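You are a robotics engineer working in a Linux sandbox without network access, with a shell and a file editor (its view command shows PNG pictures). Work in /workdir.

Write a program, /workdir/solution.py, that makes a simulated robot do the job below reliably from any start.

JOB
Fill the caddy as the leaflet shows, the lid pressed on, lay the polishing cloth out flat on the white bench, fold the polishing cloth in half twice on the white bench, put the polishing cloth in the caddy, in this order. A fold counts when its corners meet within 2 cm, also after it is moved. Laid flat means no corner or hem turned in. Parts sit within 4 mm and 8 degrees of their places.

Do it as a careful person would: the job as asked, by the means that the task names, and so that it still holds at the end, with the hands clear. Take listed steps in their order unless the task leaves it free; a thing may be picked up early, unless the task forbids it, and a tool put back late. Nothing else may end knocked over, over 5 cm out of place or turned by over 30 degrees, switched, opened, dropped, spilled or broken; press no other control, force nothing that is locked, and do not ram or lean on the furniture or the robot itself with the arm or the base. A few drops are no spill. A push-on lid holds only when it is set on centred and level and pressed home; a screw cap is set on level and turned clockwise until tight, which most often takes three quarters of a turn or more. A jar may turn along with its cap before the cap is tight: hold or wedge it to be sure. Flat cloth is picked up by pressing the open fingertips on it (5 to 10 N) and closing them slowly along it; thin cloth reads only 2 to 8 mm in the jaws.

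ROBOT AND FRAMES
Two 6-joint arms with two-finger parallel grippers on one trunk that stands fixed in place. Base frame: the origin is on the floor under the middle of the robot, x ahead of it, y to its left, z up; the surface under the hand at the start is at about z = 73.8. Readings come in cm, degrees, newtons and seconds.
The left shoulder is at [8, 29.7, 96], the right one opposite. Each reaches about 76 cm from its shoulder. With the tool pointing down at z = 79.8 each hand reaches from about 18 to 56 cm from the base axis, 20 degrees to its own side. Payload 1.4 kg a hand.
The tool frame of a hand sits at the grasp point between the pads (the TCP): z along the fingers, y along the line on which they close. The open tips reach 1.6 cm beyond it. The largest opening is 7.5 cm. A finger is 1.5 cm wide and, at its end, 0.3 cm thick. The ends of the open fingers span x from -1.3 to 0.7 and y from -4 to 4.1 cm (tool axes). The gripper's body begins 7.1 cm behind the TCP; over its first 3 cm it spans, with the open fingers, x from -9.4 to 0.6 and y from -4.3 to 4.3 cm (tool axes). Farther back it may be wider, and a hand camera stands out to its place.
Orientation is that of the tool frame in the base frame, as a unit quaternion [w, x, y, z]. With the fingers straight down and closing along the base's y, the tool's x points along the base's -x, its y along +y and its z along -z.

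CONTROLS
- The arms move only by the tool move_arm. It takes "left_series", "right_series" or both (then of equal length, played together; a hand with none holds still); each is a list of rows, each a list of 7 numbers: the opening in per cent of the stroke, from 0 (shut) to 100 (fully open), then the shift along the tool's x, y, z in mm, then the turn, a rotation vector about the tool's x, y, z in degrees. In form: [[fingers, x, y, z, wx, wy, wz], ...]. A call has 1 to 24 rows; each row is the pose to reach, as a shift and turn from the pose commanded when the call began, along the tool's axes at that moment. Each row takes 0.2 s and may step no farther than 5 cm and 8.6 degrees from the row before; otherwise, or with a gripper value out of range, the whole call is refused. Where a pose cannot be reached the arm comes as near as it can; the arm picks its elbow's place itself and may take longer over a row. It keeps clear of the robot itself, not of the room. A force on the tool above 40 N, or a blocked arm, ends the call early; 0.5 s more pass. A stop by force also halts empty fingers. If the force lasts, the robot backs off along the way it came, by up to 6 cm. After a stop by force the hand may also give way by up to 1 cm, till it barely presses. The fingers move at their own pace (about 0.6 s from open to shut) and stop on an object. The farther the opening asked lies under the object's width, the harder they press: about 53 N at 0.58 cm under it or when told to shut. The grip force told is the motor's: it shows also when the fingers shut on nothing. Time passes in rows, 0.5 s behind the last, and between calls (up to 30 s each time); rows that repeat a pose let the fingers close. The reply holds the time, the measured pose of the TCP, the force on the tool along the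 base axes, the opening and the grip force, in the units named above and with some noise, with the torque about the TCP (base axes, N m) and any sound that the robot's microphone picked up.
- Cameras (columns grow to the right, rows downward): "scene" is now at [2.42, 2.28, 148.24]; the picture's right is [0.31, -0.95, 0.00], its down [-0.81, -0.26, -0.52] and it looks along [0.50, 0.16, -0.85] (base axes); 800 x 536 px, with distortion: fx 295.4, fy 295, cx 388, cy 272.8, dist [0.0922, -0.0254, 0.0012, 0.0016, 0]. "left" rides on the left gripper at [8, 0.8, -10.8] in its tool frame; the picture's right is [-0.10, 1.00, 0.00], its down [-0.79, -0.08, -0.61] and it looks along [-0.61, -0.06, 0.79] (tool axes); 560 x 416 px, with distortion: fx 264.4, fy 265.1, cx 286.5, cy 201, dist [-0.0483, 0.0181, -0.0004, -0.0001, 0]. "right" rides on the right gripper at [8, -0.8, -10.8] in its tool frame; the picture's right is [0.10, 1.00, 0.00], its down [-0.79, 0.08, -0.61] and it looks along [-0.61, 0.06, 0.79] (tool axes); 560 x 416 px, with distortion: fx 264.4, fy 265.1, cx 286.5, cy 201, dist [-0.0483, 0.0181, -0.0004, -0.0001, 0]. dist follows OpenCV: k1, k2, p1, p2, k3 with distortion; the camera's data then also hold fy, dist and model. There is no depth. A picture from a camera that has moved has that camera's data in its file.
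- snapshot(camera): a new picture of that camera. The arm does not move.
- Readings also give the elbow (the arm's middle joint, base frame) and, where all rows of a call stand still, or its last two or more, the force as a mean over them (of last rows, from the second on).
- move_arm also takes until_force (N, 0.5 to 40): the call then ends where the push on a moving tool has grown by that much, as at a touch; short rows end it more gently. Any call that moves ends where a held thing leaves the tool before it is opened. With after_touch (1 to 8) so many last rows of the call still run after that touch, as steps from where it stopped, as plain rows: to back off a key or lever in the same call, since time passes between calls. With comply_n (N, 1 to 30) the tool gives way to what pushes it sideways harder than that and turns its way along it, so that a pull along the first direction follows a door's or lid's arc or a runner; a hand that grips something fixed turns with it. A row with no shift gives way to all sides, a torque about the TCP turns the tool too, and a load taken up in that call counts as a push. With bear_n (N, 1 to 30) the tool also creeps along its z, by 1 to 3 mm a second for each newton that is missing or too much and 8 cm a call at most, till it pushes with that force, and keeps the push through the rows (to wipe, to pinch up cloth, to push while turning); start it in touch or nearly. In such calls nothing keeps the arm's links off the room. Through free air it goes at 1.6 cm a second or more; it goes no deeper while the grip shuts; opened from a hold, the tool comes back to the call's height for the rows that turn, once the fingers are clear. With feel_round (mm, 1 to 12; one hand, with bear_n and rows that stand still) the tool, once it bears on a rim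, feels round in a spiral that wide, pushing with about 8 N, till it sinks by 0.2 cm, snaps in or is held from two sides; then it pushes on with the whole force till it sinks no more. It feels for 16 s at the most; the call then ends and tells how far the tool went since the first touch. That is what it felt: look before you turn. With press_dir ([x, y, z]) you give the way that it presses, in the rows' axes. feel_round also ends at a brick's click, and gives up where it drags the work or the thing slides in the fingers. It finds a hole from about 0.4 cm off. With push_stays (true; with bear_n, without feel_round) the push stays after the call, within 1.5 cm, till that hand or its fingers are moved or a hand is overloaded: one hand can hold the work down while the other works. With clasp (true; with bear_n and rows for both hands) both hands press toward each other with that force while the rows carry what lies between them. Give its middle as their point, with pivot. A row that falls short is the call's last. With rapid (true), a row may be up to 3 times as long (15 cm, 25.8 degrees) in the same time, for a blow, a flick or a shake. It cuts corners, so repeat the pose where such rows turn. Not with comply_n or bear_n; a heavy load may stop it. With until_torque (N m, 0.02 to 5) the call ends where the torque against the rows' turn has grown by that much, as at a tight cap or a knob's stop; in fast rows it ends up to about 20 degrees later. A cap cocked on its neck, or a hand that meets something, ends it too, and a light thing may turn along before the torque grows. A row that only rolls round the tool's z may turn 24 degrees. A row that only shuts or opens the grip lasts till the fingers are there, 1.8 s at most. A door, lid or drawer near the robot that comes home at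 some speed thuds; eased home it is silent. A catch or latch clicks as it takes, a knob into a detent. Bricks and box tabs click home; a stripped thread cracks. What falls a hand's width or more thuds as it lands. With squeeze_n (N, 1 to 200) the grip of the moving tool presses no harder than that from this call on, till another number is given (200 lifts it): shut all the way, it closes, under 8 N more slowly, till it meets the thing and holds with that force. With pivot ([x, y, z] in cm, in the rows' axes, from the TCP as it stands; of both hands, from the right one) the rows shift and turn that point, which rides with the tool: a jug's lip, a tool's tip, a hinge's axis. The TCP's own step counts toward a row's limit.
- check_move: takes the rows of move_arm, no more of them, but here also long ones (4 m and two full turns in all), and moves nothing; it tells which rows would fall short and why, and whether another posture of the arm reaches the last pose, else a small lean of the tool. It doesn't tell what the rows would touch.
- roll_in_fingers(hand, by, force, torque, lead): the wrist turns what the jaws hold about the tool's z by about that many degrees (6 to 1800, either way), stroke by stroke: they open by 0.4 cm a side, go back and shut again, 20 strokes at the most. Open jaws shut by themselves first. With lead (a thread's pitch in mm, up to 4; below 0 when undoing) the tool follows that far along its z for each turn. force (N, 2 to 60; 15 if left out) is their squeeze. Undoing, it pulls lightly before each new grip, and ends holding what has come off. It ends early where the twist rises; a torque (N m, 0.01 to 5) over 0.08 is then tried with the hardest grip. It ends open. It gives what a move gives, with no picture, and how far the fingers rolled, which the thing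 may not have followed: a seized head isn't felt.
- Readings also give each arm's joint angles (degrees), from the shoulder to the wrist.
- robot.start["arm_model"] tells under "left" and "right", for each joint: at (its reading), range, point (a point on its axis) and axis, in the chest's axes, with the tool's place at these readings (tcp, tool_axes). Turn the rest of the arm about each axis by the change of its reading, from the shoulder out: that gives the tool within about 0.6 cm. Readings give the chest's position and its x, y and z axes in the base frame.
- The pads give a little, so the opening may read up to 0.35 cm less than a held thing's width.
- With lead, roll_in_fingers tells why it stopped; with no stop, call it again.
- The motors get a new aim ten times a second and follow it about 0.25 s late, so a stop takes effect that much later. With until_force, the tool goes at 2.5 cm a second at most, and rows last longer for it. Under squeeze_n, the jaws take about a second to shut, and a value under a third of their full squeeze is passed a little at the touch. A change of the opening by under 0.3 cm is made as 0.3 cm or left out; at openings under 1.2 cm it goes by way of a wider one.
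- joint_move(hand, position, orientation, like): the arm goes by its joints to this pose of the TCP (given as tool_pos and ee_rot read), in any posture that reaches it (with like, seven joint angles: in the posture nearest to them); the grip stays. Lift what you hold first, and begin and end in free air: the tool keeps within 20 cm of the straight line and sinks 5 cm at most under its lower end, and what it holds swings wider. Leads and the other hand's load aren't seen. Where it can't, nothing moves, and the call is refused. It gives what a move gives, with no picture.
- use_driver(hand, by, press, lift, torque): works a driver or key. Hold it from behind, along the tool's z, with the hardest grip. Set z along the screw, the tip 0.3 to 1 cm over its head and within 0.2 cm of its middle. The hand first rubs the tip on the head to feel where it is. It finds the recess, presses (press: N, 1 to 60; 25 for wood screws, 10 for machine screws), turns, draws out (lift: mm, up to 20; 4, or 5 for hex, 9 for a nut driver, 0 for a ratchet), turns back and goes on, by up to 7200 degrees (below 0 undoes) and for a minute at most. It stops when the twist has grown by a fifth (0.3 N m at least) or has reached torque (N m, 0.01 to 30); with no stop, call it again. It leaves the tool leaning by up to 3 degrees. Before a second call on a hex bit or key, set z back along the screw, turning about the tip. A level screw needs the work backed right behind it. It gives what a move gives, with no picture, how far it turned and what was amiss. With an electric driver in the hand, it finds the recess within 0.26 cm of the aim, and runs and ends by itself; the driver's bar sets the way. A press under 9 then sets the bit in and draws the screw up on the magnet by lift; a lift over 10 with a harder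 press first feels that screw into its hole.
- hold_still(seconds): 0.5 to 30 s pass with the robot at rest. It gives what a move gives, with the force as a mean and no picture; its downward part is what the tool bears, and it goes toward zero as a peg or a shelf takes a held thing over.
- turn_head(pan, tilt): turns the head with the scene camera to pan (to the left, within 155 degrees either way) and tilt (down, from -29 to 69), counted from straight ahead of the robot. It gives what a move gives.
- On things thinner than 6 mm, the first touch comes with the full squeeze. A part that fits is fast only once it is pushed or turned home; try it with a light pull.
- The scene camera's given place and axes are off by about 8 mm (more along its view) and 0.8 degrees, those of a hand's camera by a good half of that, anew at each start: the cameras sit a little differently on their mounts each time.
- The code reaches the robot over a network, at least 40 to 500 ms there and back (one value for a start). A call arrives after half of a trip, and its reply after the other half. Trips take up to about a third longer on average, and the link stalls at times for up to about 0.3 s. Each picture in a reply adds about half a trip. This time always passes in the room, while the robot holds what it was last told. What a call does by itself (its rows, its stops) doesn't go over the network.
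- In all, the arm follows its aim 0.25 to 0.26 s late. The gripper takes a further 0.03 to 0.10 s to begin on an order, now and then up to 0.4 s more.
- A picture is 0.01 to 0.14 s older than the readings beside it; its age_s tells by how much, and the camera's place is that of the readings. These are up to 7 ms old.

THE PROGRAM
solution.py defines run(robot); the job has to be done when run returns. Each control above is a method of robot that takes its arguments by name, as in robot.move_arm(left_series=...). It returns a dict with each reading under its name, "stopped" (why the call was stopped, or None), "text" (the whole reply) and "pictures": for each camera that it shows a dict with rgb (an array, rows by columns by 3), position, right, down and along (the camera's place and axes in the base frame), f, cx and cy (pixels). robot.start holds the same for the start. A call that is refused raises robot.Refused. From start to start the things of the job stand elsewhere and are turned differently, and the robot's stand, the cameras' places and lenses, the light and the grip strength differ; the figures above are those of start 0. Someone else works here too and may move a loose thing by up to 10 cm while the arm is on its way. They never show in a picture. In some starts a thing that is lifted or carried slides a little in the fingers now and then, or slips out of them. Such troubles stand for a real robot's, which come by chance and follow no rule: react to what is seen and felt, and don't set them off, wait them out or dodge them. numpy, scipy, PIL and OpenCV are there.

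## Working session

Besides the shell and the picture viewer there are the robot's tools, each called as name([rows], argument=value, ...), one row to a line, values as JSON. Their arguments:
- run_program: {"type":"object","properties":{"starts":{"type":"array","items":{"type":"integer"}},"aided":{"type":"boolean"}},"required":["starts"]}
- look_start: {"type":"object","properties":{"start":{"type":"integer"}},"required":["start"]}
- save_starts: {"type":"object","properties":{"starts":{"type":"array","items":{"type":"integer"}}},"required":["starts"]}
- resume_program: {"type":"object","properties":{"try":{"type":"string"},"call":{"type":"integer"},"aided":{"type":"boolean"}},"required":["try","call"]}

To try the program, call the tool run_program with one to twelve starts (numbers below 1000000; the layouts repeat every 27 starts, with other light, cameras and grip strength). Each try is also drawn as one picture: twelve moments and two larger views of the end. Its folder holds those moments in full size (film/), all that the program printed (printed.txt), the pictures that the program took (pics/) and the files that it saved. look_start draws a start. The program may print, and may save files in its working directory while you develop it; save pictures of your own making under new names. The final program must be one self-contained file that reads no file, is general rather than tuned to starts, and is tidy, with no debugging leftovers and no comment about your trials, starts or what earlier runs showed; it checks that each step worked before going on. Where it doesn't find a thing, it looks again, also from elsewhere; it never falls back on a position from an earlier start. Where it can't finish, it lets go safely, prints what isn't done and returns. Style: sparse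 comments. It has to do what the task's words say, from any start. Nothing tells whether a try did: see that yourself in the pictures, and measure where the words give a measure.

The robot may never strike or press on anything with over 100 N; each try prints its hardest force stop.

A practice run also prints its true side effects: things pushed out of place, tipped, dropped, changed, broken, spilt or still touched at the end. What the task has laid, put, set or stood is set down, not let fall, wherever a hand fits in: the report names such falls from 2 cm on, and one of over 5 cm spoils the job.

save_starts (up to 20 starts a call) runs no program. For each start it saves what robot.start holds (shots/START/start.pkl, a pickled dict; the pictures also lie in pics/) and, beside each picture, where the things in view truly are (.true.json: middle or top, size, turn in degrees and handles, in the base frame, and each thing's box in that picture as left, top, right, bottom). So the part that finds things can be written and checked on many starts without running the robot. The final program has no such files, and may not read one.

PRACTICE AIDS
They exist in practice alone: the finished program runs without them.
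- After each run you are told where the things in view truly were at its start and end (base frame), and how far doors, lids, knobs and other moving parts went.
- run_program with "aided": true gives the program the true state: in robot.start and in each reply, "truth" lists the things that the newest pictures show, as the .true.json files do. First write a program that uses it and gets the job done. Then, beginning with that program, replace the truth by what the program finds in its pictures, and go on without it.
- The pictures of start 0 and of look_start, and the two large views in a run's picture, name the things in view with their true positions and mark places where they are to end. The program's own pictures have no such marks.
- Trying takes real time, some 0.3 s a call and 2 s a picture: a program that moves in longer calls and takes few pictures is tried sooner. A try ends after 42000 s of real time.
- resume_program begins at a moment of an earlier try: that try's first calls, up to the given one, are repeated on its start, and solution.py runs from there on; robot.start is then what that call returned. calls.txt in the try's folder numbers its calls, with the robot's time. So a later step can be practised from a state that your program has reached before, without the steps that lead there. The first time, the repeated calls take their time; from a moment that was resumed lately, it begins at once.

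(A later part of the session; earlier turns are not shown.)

```bash
cd /workdir/dev && cat cloth.py
```

```text
# ---------------------------------------------------------------- laying out and folding

TURNED_IN = 1.4
HANG = {1: 46.0, 2: 37.0}
Pinch = namedtuple("Pinch", "aside short low bank bite force half lift thick")
TIP = Pinch(aside=1.0, short=1.5, low=1.4, bank=0, bite=2.9, force=5, half=1.1, lift=0.6, thick=9)
HEM = Pinch(aside=3.3, short=1.0, low=1.9, bank=BANK, bite=3.0, force=6.5, half=1.4, lift=0.5, thick=0.55)
SINGLE = Sweep(start=11.8, end=2.8, aside=2.8, bite=1.8, bank=36, short=1.7, low=2.1, thickness=0.1, dislike=(0.8, 0, 2.5))
RAISED = SINGLE._replace(start=9.5, dislike=(0.3, 0, 0.7))
DOUBLE = Sweep(start=11.5, end=3.2, aside=3.2, bite=2.1, bank=42, short=2.0, low=2.3, thickness=0.245, dislike=(0.3, 0, 1.8), width=FOLDED)
STACK = DOUBLE._replace(end=2.5, aside=0.0, bite=2.5, bank=45, short=4.7, low=3.0, thickness=0.395, pointed=True)
SKEW = 3.0
ARC = ((16, 8), (10.5, 7.7), (5.5, 5), (1.8, 1.7), (0, 0))
SWING = ((90, 1.1), (75, 1.1), (60, 1.1), (45, 1.1), (30, 1.1), (15, 0.6), (0, 0))
RAISE = ((-0.5, 0, 45), (1, 6, 25), (5, 15, 0), (5, 26, 0))
TRAIL = ((18, 26, 0), (18.7, 16, 0), (11.5, 12, 10), (4, 5.5, 30), (0, 0, 45))


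def first_fold(grip, corner, mate, tow, skew=0.0):
    """Up and back, which tows the far hem into reach, and then over onto that hem.

    A slight skew leaves the lower layer the length that it needs to go round the second crease."""
    lift = [grip.holding(corner, *step) for step in ((1.2, 5, 22), (10.4 - tow, 14, 15))]
    mate = mate.swung(skew, mate.at(CLOTH_SIDE / 2, CLOTH_SIDE / 2))
    return lift + [grip.holding(mate, back, rise, 3) for back, rise in ARC]


def second_fold(grip, corner, mate):
    """The loose corners go low round the middle of the loose hems, so that the first crease is never bent on edge."""
    far = grip.aside > FOLDED / 2
    mate = mate.shifted(mate.along * (-0.6 if far else 0.3))
    pivot, way_round = mate.at(FOLDED * far, FOLDED), mate.spin * (-1 if far else 1)
    lifted = grip.holding(corner, 0.3, 0.6, grip.bank)
    swing = [grip.holding(mate.swung(way_round * angle, pivot), 0.3 * rise, rise, 40) for angle, rise in SWING]
    return [lifted, moved((lifted + swing[0]) / 2, UP * 2.5)] + swing


def stowing(grip, corner, place):
    """The folded cloth is hung up by its four corners and trailed into the tray."""
    return [grip.holding(corner, *step) for step in RAISE] + [grip.holding(place, *step) for step in TRAIL]


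class Folder(Pincher):
    def __init__(self, robot):
        super().__init__(robot)
        self.released, self.sides, self.fumbled, self.stale = [], [], [], 0

    # Seeing

    def overview(self):
        view = self.look()
        for name in ("caddy", "stand"):
            if name not in self.world.on or self.observe(view, name, 0.6) < 0.35:
                self.track(view, name)
        return view

    def see_cloth(self):
        """The cloth's outline on the bench, from the head."""
        zone = self.bench @ pose(p=[-12, 0, 0.1])
        self.park(watch=plane_grid(zone @ pose(p=[0, 16, 0]), (22, 30), 4).reshape(-1, 3))
        pan, tilt = self.state["head pan, tilt"]
        for turn in (0, 15, -15):
            if turn:
                self.read(self.robot.turn_head(pan=pan + turn, tilt=tilt))
            view = self.overview()
            bare = ~view.hull(apply(inv(view.T) @ self.world.place("caddy"), SHAPES["caddy"].corners), 2)
            outline = Outline(view, zone, (27, 49), bare)
            if outline.area > 30:
                self.heap = heap_points(view, self.bench, bare)
                dbg("cloth", self, outline, self.sides)
                return outline
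        raise Trouble("the cloth wasn't found")

    def close_look(self, hand, point):
        view = self.look(hand)
        for name in ("caddy", "stand"):
            if name in self.world.on and self.in_sight(view, name) > 0.7:
                self.observe(view, name, 0.65)
        outline = Outline(view, pose(self.bench[:3, :3], self.grounded(point) + UP * 0.15), (20, 20), ~self.cover(view, "bench"))
        dbg("close", self, view, outline)
        return outline

    def grounded(self, point):
        return np.r_[point[:2], self.world.level]

    def crowding(self, points):
        """How badly cloth at these points would lie."""
        inside = apply(inv(self.bench), points)[:, 0].min() + BENCH_HALF[0]
        return (max(0, 4.5 - self.distance(points + UP, ["cloth"]).min()) / 1.5) ** 2 + max(0, 2.5 - inside) ** 2

    def find_site(self):
        """Where to lay the cloth so that it can be folded, even if it comes to lie a little off; x is the way from the robot."""
        def rough(T):
            total = self.crowding(apply(T, square)) + (heading(T[:3, 0]) / 70) ** 2
            for hand in HANDS:
                corners = apply(T, np.array([[-1, SIDE[hand], 0], [1, SIDE[hand], 0]]) * 13.5)
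                far = norm((corners - arm_root(hand)) * LEVEL)
                wall = BENCH_HALF[1] - apply(inv(self.bench), corners)[:, 1]
                total += (np.maximum([(far - 50) / 9, (far - 66) / 1.5, (28 - far) / 4, (16 - wall) / 5], 0) ** 2).sum()
            return total

        def misses(T):
            near = zip(HANDS, square_hems(T, CLOTH_SIDE)[3])
            return sum(next(self.grips_on(SINGLE._replace(hand=hand), corner), [12])[0] for hand, corner in near)

        square = plane_grid(pose(), [CLOTH_SIDE / 2] * 2, CLOTH_SIDE / 10).reshape(-1, 3)
        spots = plane_grid(pose(p=[-11, 19, 0]), (8, 12), 2).reshape(-1, 3)
        sites = [self.bench @ pose(rot_z(turn), spot) for spot in spots for turn in range(-30, 111, 10)]
        best = (np.inf,)
        for cost, site in sorted(zip(map(rough, sites), sites), key=by_score)[:200]:
            for share, shift, turn in ((1, 0, 0), (0.2, -2, -6), (0.2, -2, 6), (0.2, 3, 0)):
                cost += share * misses(site @ pose(rot_z(turn), [shift, -turn / 3, 0])) if cost < best[0] else 0
            cost += min(self.plan_first(square_hems(site, CLOTH_SIDE))[0] / 2, 25) if cost + 1 < best[0] else 1
            best = min(best, (cost, site), key=by_score)
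        dbg("site", self, *best)
        return best[1]

    # Laying out

    def take(self, stances, find, inward, grip):
        """Pinches the cloth where a close look shows it to be. Gives the stances used."""
        hands, used, deeper = list(stances), {}, 0.0
        for hand in hands:
            self.hover(hand, stances[hand], grip.bite + MARGIN)
        for _ in range(3):
            for hand in hands:
                used[hand] = find(hand, self.close_look(hand, stances[hand][:3]))
                if used[hand] is None:
                    raise Slip("the cloth wasn't where it had been seen")
            self.pinch({hand: moved(used[hand], inward * deeper) for hand in hands}, inward, grip)
            if not all(map(self.has_cloth, hands)):
                grip = grip._replace(force=grip.force + 2, half=0.7 * grip.half, lift=0.5 * grip.lift)
                deeper += 0.6
            hands = [hand for hand in hands if not self.has_cloth(hand) or self.gap(hand) > grip.thick]
            for hand in hands:
                self.carry({hand: [moved(used[hand], UP * 0.8)]}, 1.0)
                self.jaws(hand, grip.bite + MARGIN)
                self.carry({hand: [drawn_back(used[hand])]})
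            for hand in HANDS:
                self.sync(hand)
            if not hands:
                return used
        raise Slip("the cloth wasn't gripped")

    def take_tip(self, hand, stance, tip):
        def find(_, outline):
            point = outline.tip(tip.point, tip.inward)
            if point is not None:
                return moved(stance, (point - tip.point) * LEVEL)
            return stance if outline.share(stance[:3] + BALL)[1] > 0.3 else None

        stance = banked(stance, 4 * left_of(toward(stance[3])) @ tip.inward)
        self.take({hand: stance}, find, tip.inward, TIP)

    def take_hem(self, ways, corners):
        def find(hand, outline):
            found = outline.corner(corners[hand])
            dbg("corner", self, outline, corners[hand], found)
            return found and gone_along(ways[hand][0], corners[hand], found)

        self.take({hand: way[0] for hand, way in ways.items()}, find, corners["left"].inward, HEM)

    def tip_stances(self, tips):
        """For pinching tips of the cloth. Two hands close across the line between them."""
        between, stances = np.mean([tip.point for tip in tips.values()], 0), {}
        for hand, tip in tips.items():
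            along = unit(between - tip.point) if len(tips) == 2 else tip.inward
            bite = tip.inward * 0.8 + along * 0.9 if tip.square > 0.3 and len(tips) == 2 else tip.inward * 1.7
            stances[hand] = stance_at(self.grounded(tip.point + bite), heading(along))
        return stances

    def lift_ways(self, starts, middle):
        """Ways from these stances up to over the site, and down again there."""
        between = np.mean([start[:3] for start in starts.values()], 0)
        turn = wrap(heading(self.site[:3, 1]) - heading(starts["left"][:3] - between)) if len(starts) == 2 else 0.0
        stages = ((between, 0, 0), (0.5 * (between + middle), 20, 0.3),
                  (self.site[:3, 3], HANG[len(starts)], 1), (self.site[:3, 3], 1, 1))
        return {hand: [stance_at(self.grounded(at) + UP * height + rot_z(share * turn) @ (start[:3] - between), start[3] + share * turn)
                       for at, height, share in stages] for hand, start in starts.items()}

    def hem_ways(self, outline, corners):
        """For lifting the cloth by a hem, clear of any corner that is turned in."""
        starts = {}
        for hand, corner in corners.items():
            point = corner.at(max(HEM.aside, 1.4 * outline.lack(corner) + 2.2), (HEM.bite - MARGIN) / 2)
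            starts[hand] = stance_at(self.grounded(point), heading(corner.along), bank=4 * corner.spin)
        return self.choose(self.lift_ways(starts, outline.points.mean(0)), 24, flip=0.5)

    def best_hold(self, outline, luck):
        """What to lift the cloth by: best of all a straight, smooth hem, else tips."""
        tips = [tip for tip in outline.vertices() if apply(inv(self.bench), tip.point + tip.inward * 1.9)[0] > 0.5 - BENCH_HALF[0]]
        worth, middle = {}, outline.points.mean(0)
        for tip in tips:
            before = [square for point, square in self.released if norm((point - tip.point) * LEVEL) < 7]
            tip.square = max([tip.square] + [0.6 * square for square in before])
            worth[tip] = min(tip.square, 0.6) - (0.3 + 0.4 * self.stale) * bool(before) + luck()
        holds = [(worth[tip] - 0.6, {hand: tip}) for tip in tips for hand in HANDS]
        for a, b in itertools.permutations(tips, 2):
            span, bulge = norm(a.point - b.point) / CLOTH_SIDE, outline.bulge(a, b)
            hem = min(span, 1) * (0.5 + min(max(a.square, b.square), 0.6)) / (1 + (bulge / 1.5) ** 2)
            if span > 0.4:
                holds.append((worth[a] + worth[b] + (hem if span < 1.07 else -1.0), {"left": a, "right": b}))
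        hems = outline.hems() if outline.area > 0.7 * CLOTH_SIDE ** 2 else []
        for a, b in hems:
            lacks = outline.lack(a), outline.lack(b)
            if 0.92 < norm(a.point - b.point) / CLOTH_SIDE < 1.07 and outline.stray(a, b) < 1.0 and max(lacks) < 3.6:
                value = 4.2 - outline.ruffle(a, b) / min(outline.ruffle(*ends) for ends in hems) - 0.12 * sum(lacks) + luck()
                holds += [(value, dict(zip(HANDS, ends))) for ends in ((a, b), (b, a))]
        best = (-np.inf, None, None)
        for value, hold in sorted(holds, key=lambda entry: -entry[0]):
            if value > best[0]:
                if isinstance(hold.get("left"), Corner):
                    cost, ways = self.hem_ways(outline, hold)
                else:
                    cost, ways = self.choose(self.lift_ways(self.tip_stances(hold), middle), 80, flip=0.5)
                dbg("hold", self, value, cost, hold)
                if value - 0.25 * cost > best[0]:
                    best = (value - 0.25 * cost, hold, ways)
        if best[1] is None:
            raise Trouble("no hand reaches the cloth")
        return best[1:]

    def span(self):
        return norm(self.stance["left"][:3] - self.stance["right"][:3])

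    def stretch(self):
        """Moves the hands apart till the cloth holds them back."""
        def spans():
            return self.span(), norm(self.tips("left") - self.tips("right"))

        def widen(by):
            self.carry({hand: [moved(self.stance[hand], self.site[:3, 1] * SIDE[hand] * by / 2)] for hand in HANDS})

        asked, got = spans()
        while asked - got < 1.7 and got < 41 and all(map(self.has_cloth, HANDS)):
            widen(1.6)
            asked, got = spans()
        dbg("stretch", self, asked, got)
        widen(got + 0.7 - asked)

    def plan_trail(self, turns, runs, half, grip, ending):
        """The best way to lower the hanging cloth while drawing it along, so that it trails out flat.

        Gives the ways, which go on as the ending says, and the corner that will lie behind each hand."""
        hands = [hand for hand in HANDS if self.has_cloth(hand)]
        across, trials = self.site[:3, 1], []
        drop = HANG[len(hands)] - 10
        for turn, aside, run, drag in itertools.product(turns, (0, 3, -3, 6, -6), runs, (12, 8, 4)):
            way = rot_z(turn) @ self.site[:3, 0]
            middle = self.site[:3, 3] + way * run + across * aside
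            strip = plane_grid(pose(rot_z(heading(way)), middle), half, 1)
            cost = self.crowding(strip.reshape(-1, 3)) + max(0, 2 - self.distance(strip[0] - way * drag + UP, ["cloth"]).min())
            cost += (aside / 4) ** 2 + (3 * run / np.ptp(runs)) ** 2 - 2 * abs(way @ across) - drag / 2
            trials.append((cost, way, middle - way * half[0], drag))
        best = (np.inf,)
        for cost, way, hem, drag in sorted(trials, key=by_score):
            if cost + 3 < best[0]:
                ways, corners = {}, {}
                for hand in hands:
                    out = across * SIDE[hand] * (len(hands) - 1)
                    corners[hand] = Corner(hem + out * half[1], -out, way)
                    azimuth, tilt = self.stance[hand][3:5]
                    azimuth += wrap(heading(way) + 90 - azimuth, 180)
                    ways[hand] = [stance_at(corners[hand].at(grip.aside, x, drop + z), azimuth, tilt) for x, z in ((-drag, 2), (4, -2.7))]
                    ways[hand] += ending(corners[hand], azimuth)
                strain, ways = self.choose(ways, 24 if grip.bank else 80, pinching=False)
                best = min(best, (cost + strain, ways, corners), key=by_score)
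        if np.isinf(best[0]):
            raise Slip("there is no way to lay the cloth")
        dbg("lay", self, *best[:2])
        return best[1:]

    def settle(self, ways):
        """Goes to the start of the ways and lets the hanging cloth swing out."""
< truncated lines 278-392 >
..., (0, 12, 24)):
            grip = grip._replace(tilt=tilt)
            course = grip.course(corner)
            strain, balls = self.strain(grip.hand, course + onward(grip), len(course))
            if balls:
                yield cost + strain, grip, balls

    def plan_pin(self, hand, point, corner, balls):
        """How a hand holds the cloth down while the other sweeps a hem. Gives (cost, stance)."""
        cost, ways = self.choose({hand: [stance_at(point + UP * 0.2, heading(-corner.inward), 24)]}, 80, flip=2, passing=balls[:6])
        return cost, ways and ways[hand][0]

    def plan_hem(self, holds, onward):
        """How the hands take a hem by its corners, one after the other. Gives (cost, the holds with their grips, the pin)."""
        def options(grip, hand, corner, *more):
            return [(cost, (grip, corner, *more), balls)
                    for cost, grip, balls in self.grips_on(grip._replace(hand=hand), corner, lambda grip: onward(grip, corner, *more))]

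        def pins(hand, corner, *_):
            for tilt in (12, 24, 36):
                stance = SINGLE._replace(hand=hand, tilt=tilt).stance(corner, 2, 6, 0, 0)
                cost, balls = self.strain(hand, [stance], 1)
                if balls:
                    yield cost + tilt / 100, stance, balls[0]

        best = (np.inf,)
        for first, second in (holds, holds[::-1]):
            firsts = options(SINGLE, *first)
            seconds = firsts and options(RAISED, *second)
            pinned = seconds and list(pins(*second))
            for a, b, pin in itertools.product(firsts, seconds, pinned):
                cost = a[0] + b[0] + pin[0] + 3 * (first[0] in self.fumbled)
                if cost < best[0]:
                    cost += self.clash(min(map(apart, a[2][:6] + a[2][6:7] * 6 + a[2][6:], [pin[2]] * 6 + b[2])))
                    best = min(best, (cost, [a[1], b[1]], pin[1]), key=by_score)
        return best

    def plan_first(self, hems):
        """Gives (cost, each hand's grip with its corner and that one's mate, the pin, how far to tow, the second fold's way)."""
        best = (np.inf,)
        for pairs, tow in itertools.product(facing(hems), (16, 12, 8, 3)):
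            holds = [(hand, corner, mate.shifted(mate.inward * (tow - 1))) for hand, (corner, mate) in zip(HANDS, pairs)]
            strip = np.array([holds[0][2].at(0, FOLDED), holds[1][2].at(0, FOLDED), holds[1][2].point, holds[0][2].point])
            cost = self.crowding(np.linspace(strip, np.roll(strip, 1, 0), 8).reshape(-1, 3))
            strain, *plan = self.plan_hem(holds, lambda *hold: first_fold(*hold, tow)) if cost + 1 < best[0] else [np.inf]
            if cost + strain + 0.5 < best[0]:
                later, *second = self.plan_second(hems_of(strip), pairs[0][0].inward)
                onward = second[1].inward if second else pairs[0][0].along
                best = min(best, (cost + strain + min(later, 30), *plan, tow, onward), key=by_score)
        return best

    def plan_second(self, hems, side, onward=UP):
        """Gives (cost, grip, corner, its mate, the other hand's stance)."""
        best = (np.inf,)
        for (corner, mate), hand in itertools.product(sum(facing(hems), []), HANDS):
            if abs(corner.along @ side) < 0.7:
                continue
            grip = DOUBLE._replace(hand=hand, aside=FOLDED - 4.5 if corner.along @ side > 0 else DOUBLE.aside)
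            for cost, grip, balls in self.grips_on(grip, corner, lambda grip: second_fold(grip, corner, mate)):
                cost += 12 * (corner.inward @ onward < -0.5)
                if cost + 0.3 < best[0]:
                    extra, pin = self.plan_pin(OTHER[hand], corner.at(FOLDED / 2, 17), corner, balls)
                    best = min(best, (cost + extra, grip, corner, mate, pin), key=by_score)
        return best

    def tray_corners(self, spin):
        caddy = self.world.place("caddy")
        middle = pose(caddy[:3, :3], self.grounded(apply(caddy, TRAY_MIDDLE)))
        return [corner for corner in sum(square_hems(middle, FOLDED), ()) if corner.spin == spin]

    def plan_stow(self, loose):
        """Gives (cost, grip, corner, which of the tray's corners it goes to, the other hand's stance)."""
        best = (np.inf,)
        for corner, hand in itertools.product((loose, loose.turned()), HANDS):
            for cost, grip, balls in self.grips_on(STACK._replace(hand=hand), corner):
                if cost + 0.3 < best[0]:
                    extra, pin = self.plan_pin(OTHER[hand], corner.at(FOLDED / 2, 12), corner, balls)
                    for index, place in enumerate(self.tray_corners(corner.spin) if cost + extra < best[0] else []):
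                        strain = self.strain(hand, stowing(grip, corner, place), 0)[0]
                        best = min(best, (cost + extra + strain, grip, corner, index, pin), key=by_score)
        return best

    def plan_shove(self, loose):
        """How to push and turn the folded cloth so that it can be stowed. Gives (cost, ways, turn)."""
        start, trials = self.grounded(loose.at(FOLDED / 2, FOLDED / 2)), []
        root = min(map(arm_root, HANDS), key=lambda root: norm(root - self.world.place("caddy")[:3, 3]))
        rim = np.array([toward(angle) for angle in range(0, 360, 20)]) * 0.65 * FOLDED
        for spot, hand, extra in itertools.product(plane_grid(pose(p=start), (12, 12), 4).reshape(-1, 3), HANDS, (0, 25, -25, 50, -50)):
            turn = wrap(heading(spot - root) + extra - heading(loose.diagonal))
            ahead = heading((start + spot) / 2 - arm_root(hand))
            for tilt in (0, 15, 30):
                way = np.linspace(stance_at(start, ahead - turn / 2, tilt), stance_at(spot, ahead + turn / 2, tilt), 5)
                if not any(self.reach(hand, stance)[1] for stance in way[[0, -1]]):
                    cost = self.crowding(spot + rim) + norm(spot - start) / 15 + abs(turn) / 90 + (abs(extra) + tilt) / 50
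                    trials.append((cost + max(0, norm((spot - root) * LEVEL) - 54) / 3, hand, way, turn))
                    break
        best = (np.inf,)
        for count, (cost, hand, way, turn) in enumerate(sorted(trials, key=by_score)[:80]):
            if cost + count / 5 < best[0] and self.strain(hand, way, 1)[0] < 3:
                stows = [self.plan_stow(loose.swung(turn + error, start).shifted(way[-1, :3] - start))[0] for error in (-8, 8)]
                best = min(best, (cost + min(stows) + min(np.ptp(np.minimum(stows, 99)), 6) / 2, {hand: way}, turn), key=by_score)
        return best

    # Folding and stowing

    def find_corner(self, grip, corner):
        outline = self.close_look(grip.hand, corner.point)
        found = outline.corner(corner, grip.width)
        dbg("corner", self, outline, corner, found)
        return found

    def take_layers(self, grip, corner):
        """Sweeps a hem till all its layers are in the jaws. Gives the corner as it was seen."""
        hand = grip.hand
        for bank, press, least in ((15, 1.5, 0.9), (9, 2.5, 0.7), (20, 1.5, 0.4), (12, 2, 0)):
            found = self.find_corner(grip, corner)
            if not found or norm(found.point - corner.point) > 4:
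                raise Slip("the cloth wasn't where it had been seen")
            corner = found
            self.sweep(grip, corner, bank, press, least)
            if self.has_cloth(hand) and self.gap(hand) > grip.thickness:
                return corner
            self.carry({hand: [moved(self.stance[hand], UP)]})
            self.let_go([hand], -corner.inward)
            self.sync(hand)
            self.carry({hand: [drawn_back(grip.watching(corner))]})
        self.fumbled = [hand]
        raise Blocked("the cloth's hem wasn't gripped")

    def take_pinned(self, grip, corner, pin):
        other = OTHER[grip.hand]
        self.hover(grip.hand, grip.watching(corner), WIDE)
        self.hover(other, pin, WIDE)
        self.touch(other, pin, 4)
        try:
            return self.take_layers(grip, corner)
        finally:
            self.carry({other: [moved(pin, UP * 6 + corner.inward * 3)]})

    def take_both(self, holds, pin):
        """The first hand takes its corner and lifts it, which raises the hem for the second."""
        first, second = map(list, holds)
        first[1] = self.take_pinned(*first[:2], pin)
        self.lead({first[0].hand: [first[0].holding(first[1], 0, 1, first[0].bank), first[0].holding(first[1], 1.2, 5, 22)]})
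        for hand in HANDS:
            self.sync(hand)
        self.carry({second[0].hand: [drawn_back(second[0].watching(second[1]))]}, free=True)
        second[1] = self.take_layers(*second[:2])
        return first, second

    def lead(self, ways, step=1.2):
        self.carry({hand: [self.eased(hand, stance) for stance in way] for hand, way in ways.items()}, step, free=True)
        if not all(map(self.has_cloth, ways)):
            raise Slip("the cloth has slipped")

    def close_fold(self, hands, mate):
        self.lead({hand: [self.stance[hand]] for hand in hands})
        dbg("tell", self, "down", hands[0], mate)
        self.let_go(hands, -mate.inward, 6.5 - max(0, self.stance[hands[0]][5] * mate.spin) / 20)
        dbg("tell", self, "off", hands[0], mate)
        self.sides.append(-mate.inward)

    def fold_once(self, outline):
        cost, *plan = self.plan_first(outline.hems())
        dbg("fold", self, cost, plan)
        if np.isinf(cost):
            raise Blocked("the cloth lies badly for folding")
        holds, pin, tow, self.onward = plan
        skew = SKEW * np.sign(left_of(holds[0][1].inward) @ self.onward)
        holds = self.take_both(holds, pin)
        span = self.span()
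        for stage in (slice(1), slice(1, 4), slice(4, 5), slice(5, 6), slice(6, 7)):
            if stage.stop > 4:
                holds = [(grip, corner, self.find_corner(grip, mate) or mate) for grip, corner, mate in holds]
            ways = {hold[0].hand: np.array(first_fold(*hold, tow, skew)[stage]) for hold in holds}
            between = ways["left"][:, :3] - ways["right"][:, :3]
            for hand, way in ways.items():
                way[:, :3] += SIDE[hand] * (unit(between) * span - between) / 2
            self.lead(ways)
            for hand in HANDS:
                self.sync(hand)
        self.close_fold(list(ways), holds[0][2])

    def fold_again(self, outline):
        cost, *plan = self.plan_second(outline.hems(), self.sides[0], self.onward)
        dbg("fold", self, cost, plan)
        if np.isinf(cost):
            raise Blocked("the cloth lies badly for folding")
        grip, corner, mate, pin = plan
        self.make_way({grip.hand: [grip.watching(mate)]})
        self.hover(grip.hand, grip.watching(mate), WIDE)
        mate = self.find_corner(grip, mate)
        if not mate:
            raise Slip("the cloth wasn't where it had been seen")
        way = second_fold(grip, self.take_pinned(grip, corner, pin), mate)
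        self.lead({grip.hand: way[:1]})
        self.sync(grip.hand)
        dbg("tell", self, "lift", grip.hand, corner)
        self.make_way({grip.hand: way})
        self.lead({grip.hand: way[1:]}, 1.0)
        self.close_fold([grip.hand], mate)

    def stow(self, outline):
        """Lays the folded cloth in the tray, or turns it for that. Gives whether it is in."""
        loose = max(outline.hem(self.sides[0]), key=lambda corner: corner.point @ self.sides[1])
        self.sides[:] = -loose.inward, -loose.along
        cost, *plan = self.plan_stow(loose)
        dbg("fold", self, cost, plan)
        if cost > 5:
            better, *shove = self.plan_shove(loose)
            dbg("lay", self, better, shove and shove[0])
            if better + 1 < cost:
                ways, turn = shove
                self.shove(ways)
                self.sides[:] = [rot_z(turn) @ side for side in self.sides]
                return False
        if np.isinf(cost):
            raise Blocked("the folded cloth can't be brought to the caddy")
        grip, corner, index, pin = plan
        corner = self.take_pinned(grip, corner, pin)
        for stage in (slice(1), slice(1, len(RAISE))):
            way = stowing(grip, corner, self.tray_corners(corner.spin)[index])
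            self.lead({grip.hand: way[stage]})
            self.sync(grip.hand)
            dbg("tell", self, "lift", grip.hand, corner)
            self.make_way({grip.hand: way})
        self.overview()
        place = self.tray_corners(corner.spin)[index]
        ways = {grip.hand: stowing(grip, corner, place)[len(RAISE):]}
        self.settle(ways)
        self.lead(ways, 1.0)
        dbg("tell", self, "down", grip.hand, place)
        self.let_go([grip.hand], -place.diagonal)
        dbg("tell", self, "off", grip.hand, place)
        return True

    def put_down(self):
        """After a mishap: lowers what the hands hold of the cloth onto the bench."""
        hands = [hand for hand in HANDS if self.has_cloth(hand)]
        if hands:
            self.carry({hand: [np.r_[self.grounded(self.stance[hand]) + UP * 1.5, self.stance[hand][3:]]] for hand in hands})
            self.let_go(hands, np.zeros(3))

    def lay_flat(self, outline, anew):
        """Lifts and lays the cloth till it lies flat with no corner or hem turned in. Gives its outline."""
        self.site = self.find_site()
        area, dice = 0.0, np.random.default_rng(0)
        for lays in range(30):
            try:
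                if outline.flaw([]) < 1 + 0.03 * lays and (lays or not anew):
                    outline = self.tidy(outline)
                    if outline.flaw([]) < 1.2 + 0.03 * lays and all(outline.lack(corner) < TURNED_IN for corner, _ in outline.hems()):
                        return outline
                self.stale, area = (self.stale + 1) * (abs(outline.area - area) < 40), outline.area
                self.spread(outline, lambda: dice.normal(0, 0.03 + 0.06 * self.stale))
            except Slip as slip:
                dbg("slip", self, slip)
                self.put_down()
            outline = self.see_cloth()
        raise Trouble("the cloth doesn't lie flat")

    def pack_cloth(self):
        """Takes the cloth on, step by step, from whatever state it is seen in."""
        sides, blocked = self.sides, 0
        for _ in range(24):
            outline, astray = self.see_cloth(), blocked > 1
            while sides and (astray or outline.flaw(sides) > 1):
                sides.pop()
            try:
                if not sides:
                    self.fold_once(self.lay_flat(outline, astray))
                elif len(sides) == 1:
                    self.fold_again(outline)
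                elif self.stow(outline):
                    return
                blocked = 0
            except Slip as slip:
                dbg("slip", self, slip)
                blocked = blocked % 2 + isinstance(slip, Blocked)
                self.put_down()
        raise Trouble("the cloth isn't folded")
```

```bash
cd /workdir/dev && cat hands.py && cat t31.py && cat job.py && cat opt.py
```

```text
# ---------------------------------------------------------------- pinching and carrying cloth

PINCH_TILTS = (0, 12, -12, 24, 35, -24, 46, -35)
LEAST_GAP = 0.07
MARGIN = 1.1
BANK = 50
WIDE = 7.0
FARTHEST = 80


def lowest_tip(R):
    """From the TCP to where the shut fingers would touch the bench."""
    tips = FINGER_OUTLINE[2:5] * [1, 0, 1] @ R.T
    weight = np.exp((tips[:, 2].min() - tips[:, 2]) / 0.25)
    return np.r_[(weight @ tips / weight.sum())[:2], tips[:, 2].min()]


def stance_at(point, azimuth, tilt=0.0, bank=0.0):
    return np.r_[point, azimuth, tilt, bank]


def moved(stance, shift):
    return np.r_[stance[:3] + shift, stance[3:]]


def banked(stance, bank):
    return np.r_[stance[:5], bank]


def gone_along(stance, corner, found):
    """The stance, gone along with a corner to where that was found."""
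    offset = stance[:3] - corner.point
    point = found.at(offset @ corner.along, offset @ corner.inward)
    return np.r_[point[:2], stance[2], stance[3] + wrap(heading(found.inward) - heading(corner.inward)), stance[4:]]


def drawn_back(stance):
    """From where the hand's camera has the spot in view."""
    return moved(stance, (UP - toward(stance[3]) * np.tan(np.radians(max(stance[4], 0)))) * 5.5)


def withdrawn(stance, outward):
    return moved(stance, outward * 3.8 + UP * 2.0) * [1, 1, 1, 1, 1, 0.7]


class Sweep(namedtuple("Sweep", "start end aside bite bank short low thickness dislike width pointed hand tilt", defaults=[None, False, None, 0])):
    """A grip that leaves no kink: the lower finger slides along a hem, toward a corner, and gradually under it."""

    def stance(self, corner, along, inward, height, bank):
        point = corner.at(along, inward, height)
        ahead = heading(point - arm_root(self.hand))
        return stance_at(point, ahead + wrap(heading(corner.along) - ahead), self.tilt, bank * corner.spin)

    def opened(self, corner, along, inward, height, bank, gap=WIDE):
        """With the tip of the lower finger at this place."""
        slope = np.radians(bank)
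        return self.stance(corner, along, inward + np.cos(slope) * gap / 2, height + np.sin(slope) * (gap / 2 + 0.3), bank)

    def watching(self, corner):
        return self.stance(corner, *((4, -1) if self.width else (-1, 0)), 0, 0)

    def closing(self, corner, gap):
        rise = 1 - 0.7 * gap / WIDE
        return self.opened(corner.pointed() if self.pointed else corner, self.aside,
                           self.bite * np.sqrt(1 + self.pointed) + 0.3 * rise, rise, self.bank, gap)

    def course(self, corner, bank=15):
        steps = ((0, -0.5, 0, bank), (0.12, -0.5, -0.2, bank), (0.42, 0.4, -0.2, bank),
                 (0.75, self.bite - 0.6, -0.2, self.bank - 3), (1, self.bite, 0.2, self.bank))
        way = [self.opened(corner, self.start + share * (self.end - self.start), *rest) for share, *rest in steps]
        return way + [self.closing(corner, WIDE)]

    def holding(self, corner, back, rise, bank):
        """With the held hem over a corner's hem, or some way inward of it and higher."""
        return self.stance(corner.pointed() if self.pointed else corner, self.aside, self.short + back, self.low + rise, bank)


class Pincher(Packer):
    """Works with stances: the fingertips' place, then the tool's azimuth, tilt and bank."""

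    def __init__(self, robot):
        super().__init__(robot)
        self.stance, self.wary = {}, 0.0

    def clash(self, between):
        return 0.4 * max(0, 4 + self.wary - between) ** 2 if between > 1.5 else np.inf

    def reach(self, hand, stance):
        """Joint readings for a stance, and how far the fingers have to lean outward to get there."""
        ahead = heading(stance[:3] - arm_root(hand))
        axes = rot_z(np.clip(stance[3] - ahead, -118, 118)) @ rot_x(stance[5]) @ tool_axes(0, stance[4])

        def leaning(lean):
            R = rot_z(ahead) @ rot_y(-lean) @ axes
            T = pose(R, stance[:3] - lowest_tip(R))
            q = self.solve(hand, T, False)
            slack = np.minimum(q - JOINT_MIN, JOINT_MAX - q)[1:5].min()
            return q, 0.0 if slack > 2.5 else 0.01 + norm((self.world.tool(hand, q) - T)[:3, 3])

        misses = {}
        for lean in range(0, 100, 8):
            q, misses[lean] = leaning(lean)
            if not misses[lean]:
                for less in (4, 2, 1) if lean else ():
                    nearer, miss = leaning(lean - less)
                    q, lean = (q, lean) if miss else (nearer, lean - less)
                return q, lean
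        lean = min(misses, key=misses.get)
        return leaning(lean)[0], lean if misses[lean] < 0.1 else np.inf

    def tips(self, hand):
        tool = self.tool(hand)
        return tool[:3, 3] + lowest_tip(tool[:3, :3])

    def eased(self, hand, stance):
        """The stance, banked away from the robot so that it needs less of a lean."""
        away, best = np.sign(left_of(toward(stance[3])) @ (stance[:3] - arm_root(hand))), (np.inf, stance)
        for change in range(0, 64, 4):
            if change < best[0]:
                trial = banked(stance, stance[5] + away * change)
                best = min(best, (change + 2.5 * self.reach(hand, trial)[1], trial), key=by_score)
        return best[1]

    def strain(self, hand, way, exact):
        """How awkward it is for an arm to pass through these stances, the first ones with no lean. Also gives its balls."""
        qs, cost, inward = [], 0.0, np.sign(way[-1][5]) * left_of(toward(way[-1][3]))
        for stance in [*way, withdrawn(way[-1], -inward)]:
            q, lean = self.reach(hand, stance)
            low = stance[2] < self.world.level + 3.5
            twisted = max(abs(stance[3] - heading(stance[:3] - arm_root(hand))), abs(q[5]) + 2, 100) - 100
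            if np.isinf(lean) or (low and twisted > 23) or (len(qs) < exact and lean > 3):
                return np.inf, None
            qs.append(q)
            cost += (lean / (35 if low else 200)) ** 2 + (twisted / (25 if low else 60)) ** 2
        if way[-1][5]:
            fingers = fk(hand, qs[-2])[:3, 2]
            cost += (max(0, abs(way[-1][5]) - np.degrees(np.arctan2(fingers @ inward, -fingers[2]))) / 12) ** 1.5
        room = self.room(hand, qs, 1.5 if way[-1][5] else 4.0, skip=[OTHER[hand], "cloth"]).min()
        if exact > 1:
            room = min(room, *self.room(hand, qs[:exact], WIDE, skip=[OTHER[hand], "cloth"]))
            cost += self.reach(hand, way[-1])[1] / 5
        if exact:
            hovering = self.reach(hand, drawn_back(way[0]))[0]
            cost += 3 * max(0, -self.room(hand, [hovering], 4.0, skip=[OTHER[hand], "cloth"])[0])
        return (cost + 6 * max(0, 1 + self.wary / 2 - room), [arm_balls(hand, q) for q in qs]) if room > 0.2 else (np.inf, None)

    def choose(self, ways, leeway, pinching=True, flip=0.0, passing=()):
        """Turns each hand within the leeway, and tilts it, so that its way can be gone. Gives (cost, ways)."""
        found = {}
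        for hand, way in ways.items():
            way, found[hand] = np.array(way), []
            if norm((way[:, :3] - arm_root(hand)) * LEVEL).max() > FARTHEST:
                return np.inf, None
            roll = way[0, 3] - heading(way[0, :3] - arm_root(hand))
            trials = [(2 * (off / leeway) ** 2 + ((tilt - way[0, 4]) / 45) ** 2 + flip * turn / 180 + (BANK - bank) / 9, off, turn, tilt, bank)
                      for off in np.linspace(-leeway, leeway, 9 if leeway > 30 else 5) for turn in (0, 180)[:1 + pinching]
                      for tilt in PINCH_TILTS for bank in (BANK, 40, 30, 15)[:4 if way[-1, 5] else 1]]
            for cost, off, turn, tilt, bank in sorted(trials):
                azimuths = way[:, 3] + (wrap(roll + off + turn) - roll if pinching else off)
                banks = np.r_[way[0, 5], np.clip(way[1:, 5], -bank, bank)] * (-1 if turn else 1)
                trial = np.c_[way[:, :3], azimuths, [tilt] * len(way), banks]
                strain, balls = self.strain(hand, trial, pinching)
                strain += max([self.clash(apart(balls[0], other)) for other in passing if balls], default=0)
                if strain < np.inf:
                    found[hand].append((cost + strain, {hand: trial}, balls))
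                if len(found[hand]) >= (4 if passing else 16 * len(ways)):
                    break
            if not found[hand]:
                return np.inf, None
        if len(ways) == 1:
            return min(found[hand], key=by_score)[:2]
        best = (np.inf, None)
        for a, b in sorted(itertools.product(*found.values()), key=lambda pair: pair[0][0] + pair[1][0]):
            if a[0] + b[0] < best[0]:
                best = min(best, (a[0] + b[0] + self.clash(min(map(apart, a[2], b[2]))), {**a[1], **b[1]}), key=by_score)
        return best

    def carry(self, ways, step=2.0, free=False, press=0.0):
        """Takes the hands together through their stances."""
        rows = {hand: [] for hand in ways}
        for goals in zip(*ways.values()):
            changes = np.array([goal - self.stance[hand] for hand, goal in zip(ways, goals)])
            count = int(max(norm(changes[:, :3]).max() / step, np.abs(changes[:, 3:]).max() / 6)) + 1
            for hand, goal in zip(ways, goals):
                between = np.linspace(self.stance[hand], goal, count + 1)[1:]
                rows[hand] += [(self.reach(hand, stance)[0], self.grip[hand]) for stance in between]
                self.stance[hand] = goal
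        for hand, series in rows.items() if free else []:
            before, (last, grip) = series[-2][0] if len(series) > 1 else self.q[hand], series.pop()
            series += [(before + share * (last - before), grip) for share in (0.45, 0.8, 1)]
        for _ in range(3):
            why = self.follow(rows, free, press)
            if not why or "left the tool" not in why:
                break
            done = np.argmin(sum(norm(np.array([q for q, _ in rows[hand]]) - self.q[hand]) for hand in ways))
            rows = {hand: series[done:] for hand, series in rows.items()}
        for hand in ways if why else []:
            self.stance[hand] = np.r_[self.tips(hand), self.stance[hand][3:]]
        return why

    def hover(self, hand, stance, opening):
        self.stance[hand] = drawn_back(stance)
        if self.travel(hand, self.reach(hand, self.stance[hand])[0], opening):
            self.wary = min(self.wary + 1.5, 4.5)
            raise Slip(f"the {hand} hand didn't get to the cloth")

    def touch(self, hand, stance, force):
        """Sets the fingertips down and presses on."""
        self.carry({hand: [moved(stance, UP * 3), moved(stance, UP * 1.4)]}, 1.2, free=True)
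        dbg("touch", self, hand, self.tips(hand) - self.stance[hand][:3])
        if norm((self.tips(hand) - stance[:3]) * LEVEL) > 0.2:
            self.carry({hand: [moved(stance, UP * 1.1)]}, free=True)
        self.carry({hand: [stance]}, 0.5)
        for _ in range(3):
            q = self.reach(hand, stance)[0]
            self.play({hand: [(self.pushing(hand, q, -UP * force), self.grip[hand])] * 2})
            sunk = stance[2] - self.tips(hand)[2]
            if sunk < 0.2:
                break
            stance = moved(stance, -UP * sunk)
        dbg("touch", self, hand, self.tips(hand) - self.stance[hand][:3])

    def bear(self, rows, force, **options):
        """Presses on through each hand's rows of (stance, opening)."""
        return self.play({hand: [(self.pushing(hand, self.reach(hand, stance)[0], -UP * force), gap) for stance, gap in series]
                          for hand, series in rows.items()}, **options)

    def pinch(self, stances, inward, grip):
        """The outer finger pushes the cloth's edge up against the inner one; then the jaws shut in the air."""
        def closing(stance, gap):
            return moved(stance, inward * (opening - gap) / 2)

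        opening = grip.bite + MARGIN
        for hand, stance in stances.items():
            self.touch(hand, stance, grip.force)
        for gap in np.linspace(opening, grip.half, 5)[1:]:
            for _ in range(3):
                if not self.bear({hand: [(closing(stance, gap), gap)] * 2 for hand, stance in stances.items()}, grip.force, squeeze_n=8):
                    break
        dbg("half", self, stances)
        stances = {hand: closing(stance, grip.half) for hand, stance in stances.items()}
        self.stance.update(stances)
        self.carry({hand: [moved(stance, (UP + inward * 0.75) * grip.lift)] for hand, stance in stances.items()}, 1.0)
        self.play({hand: [(self.order[hand], 0.0)] * 2 for hand in stances})
        self.carry({hand: [moved(stance, UP * 2 + inward * 1.5)] for hand, stance in stances.items()}, 1.0)
        dbg("pinch", self, stances)

    def climbed(self, hand):
        """How much of the lower finger's end the cloth hides."""
        view, tool, run = self.look(hand), self.tool(hand), np.arange(0, 3.5, 0.1)
        pad = np.c_[0.6 + 0 * run, -np.sign(tool[2, 1]) * (WIDE / 2 + 0.05 + 0.08 * run), 1.55 - run]
        return 0.1 * np.sum(sample(yellowness(view), view.project(apply(tool, pad))) > 0.3)

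    def sweep(self, grip, corner, bank, press, least):
        hand, start = grip.hand, grip.course(corner, bank)[0]
        self.grip[hand] = WIDE
        self.touch(hand, start, 2)
        corner = corner.shifted(UP * (self.tips(hand)[2] - start[2]))
        course = grip.course(corner, bank)
        if self.carry({hand: course[1:4]}, 0.5, press=press) or self.carry({hand: course[4:5]}, 0.5, press=press / 3):
            return
        self.carry({hand: course[5:]}, 0.5)
        climbed = self.climbed(hand)
        dbg("tell", self, "under", hand, corner)
        if climbed >= least:
            self.follow({hand: [(self.reach(hand, grip.closing(corner, gap))[0], gap) for gap in np.linspace(WIDE, 1, 13)]}, False)
            self.stance[hand] = grip.closing(corner, 0)
            self.follow({hand: [(self.reach(hand, self.stance[hand])[0], 0.0)] * 3}, False, squeeze_n=8)
            self.jaws(hand, 0.0)
        dbg("sweep", self, hand, bank, self.gap(hand), float(climbed))

    def has_cloth(self, hand):
        return self.grip[hand] == 0 and self.gap(hand) > LEAST_GAP

    def let_go(self, hands, outward, opening=4.0):
        """Opens the jaws and draws them off the cloth's edge."""
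        self.play({hand: [(self.order[hand], opening)] * 2 for hand in hands})
        ends = {hand: withdrawn(self.stance[hand], outward) for hand in hands}
        self.carry({hand: [end, np.r_[moved(end, UP * 5 - outward * 2)[:5], 0]] for hand, end in ends.items()}, 1.0)

    def make_way(self, ways):
        for hand, way in ways.items() if len(ways) == 1 else []:
            self.park([OTHER[hand]], passing=[self.reach(hand, stance)[0] for stance in way])
from t6 import *
import lib
exec(open('cdbg.py').read())
def lay(s):
    for k in range(6):
        if os.path.exists(f'/workdir/shots/{s+27*k}/start.pkl'):
            r=fake(s+27*k)
            if 'caddy' in r.world.on: break
    r.__class__=Folder;r.wary=0;r.fumbled=[];r.heap=r.heap[:0]
    for n in PARTS: r.world.put(n,r.seat(n),on='caddy')
    return r
def chain_plan(r,S):
    c,*p=r.plan_first(square_hems(S,CLOTH_SIDE));out=' F1 %.1f '%c
    if c>1e9: return out
    out+=_plan(p);M={g.hand:m for g,_,m in p[0]};side=-M['left'].inward
    c,*p=r.plan_second(hems_of(np.array([M['left'].at(0,FOLDED),M['right'].at(0,FOLDED),M['right'].point,M['left'].point])),side);out+=' |F2 %.1f '%c
    if c>1e9: return out
    out+=_plan(p);m=p[2];loose=Corner(m.at(FOLDED,0),-m.along,m.inward) if m.along@side>0 else m
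    c,*p=r.plan_stow(loose)
    if c>5:
        b,*sh=r.plan_shove(loose);out+=' |%.1f shove %.1f'%(c,b)
        if b+1<c:
            out+=' %s %d %s'%(sh[0][0],sh[2],(sh[1][-1]-sh[1][0])[:2].astype(int));loose=loose.swung(sh[2],sh[1][0,:3]).shifted((sh[1][-1]-sh[1][0])[:3]);c,*p=r.plan_stow(loose)
    return out+' |stow %.1f '%c+(_plan(p) if c<1e9 else '')
if __name__=='__main__':
  for s in map(int,sys.argv[1:]):
    r=lay(s);t=time.time();lib.dbg=lambda k,*a:k=='site' and globals().update(SC=a[1]);S=r.site=r.find_site()
    print(s,'%.1f'%SC,S[:2,3].astype(int),round(heading(S[:3,0])),'%.0fs'%(time.time()-t),chain_plan(r,S),'%.0fs'%(time.time()-t),flush=True)


# ---------------------------------------------------------------- the job

def run(robot):
    rig = Folder(robot)
    undone = list(PARTS) + ["cloth"]
    try:
        rig.find_room()
        for hand in HANDS:
            rig.calibrate(hand)
        for name in PARTS:
            rig.fit(name)
            dbg("stage", rig, name)
            undone.remove(name)
        rig.pack_cloth()
        undone.remove("cloth")
    except (Trouble, robot.Refused) as trouble:
        print(f"Stopped, as {trouble}. Not packed: {', '.join(undone)}.")
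        with contextlib.suppress(Trouble, robot.Refused):
            rig.unload()
            rig.put_down()
    if "bench" in rig.world.slot:
        rig.park()
    dbg("end", rig)

MAXN = 18; DOWN = 1; LIMIT = 4200
_flaw = Outline.flaw
Outline.flaw = lambda self, sides: _flaw(self, sides) / (2.5 if sides else 1)
```

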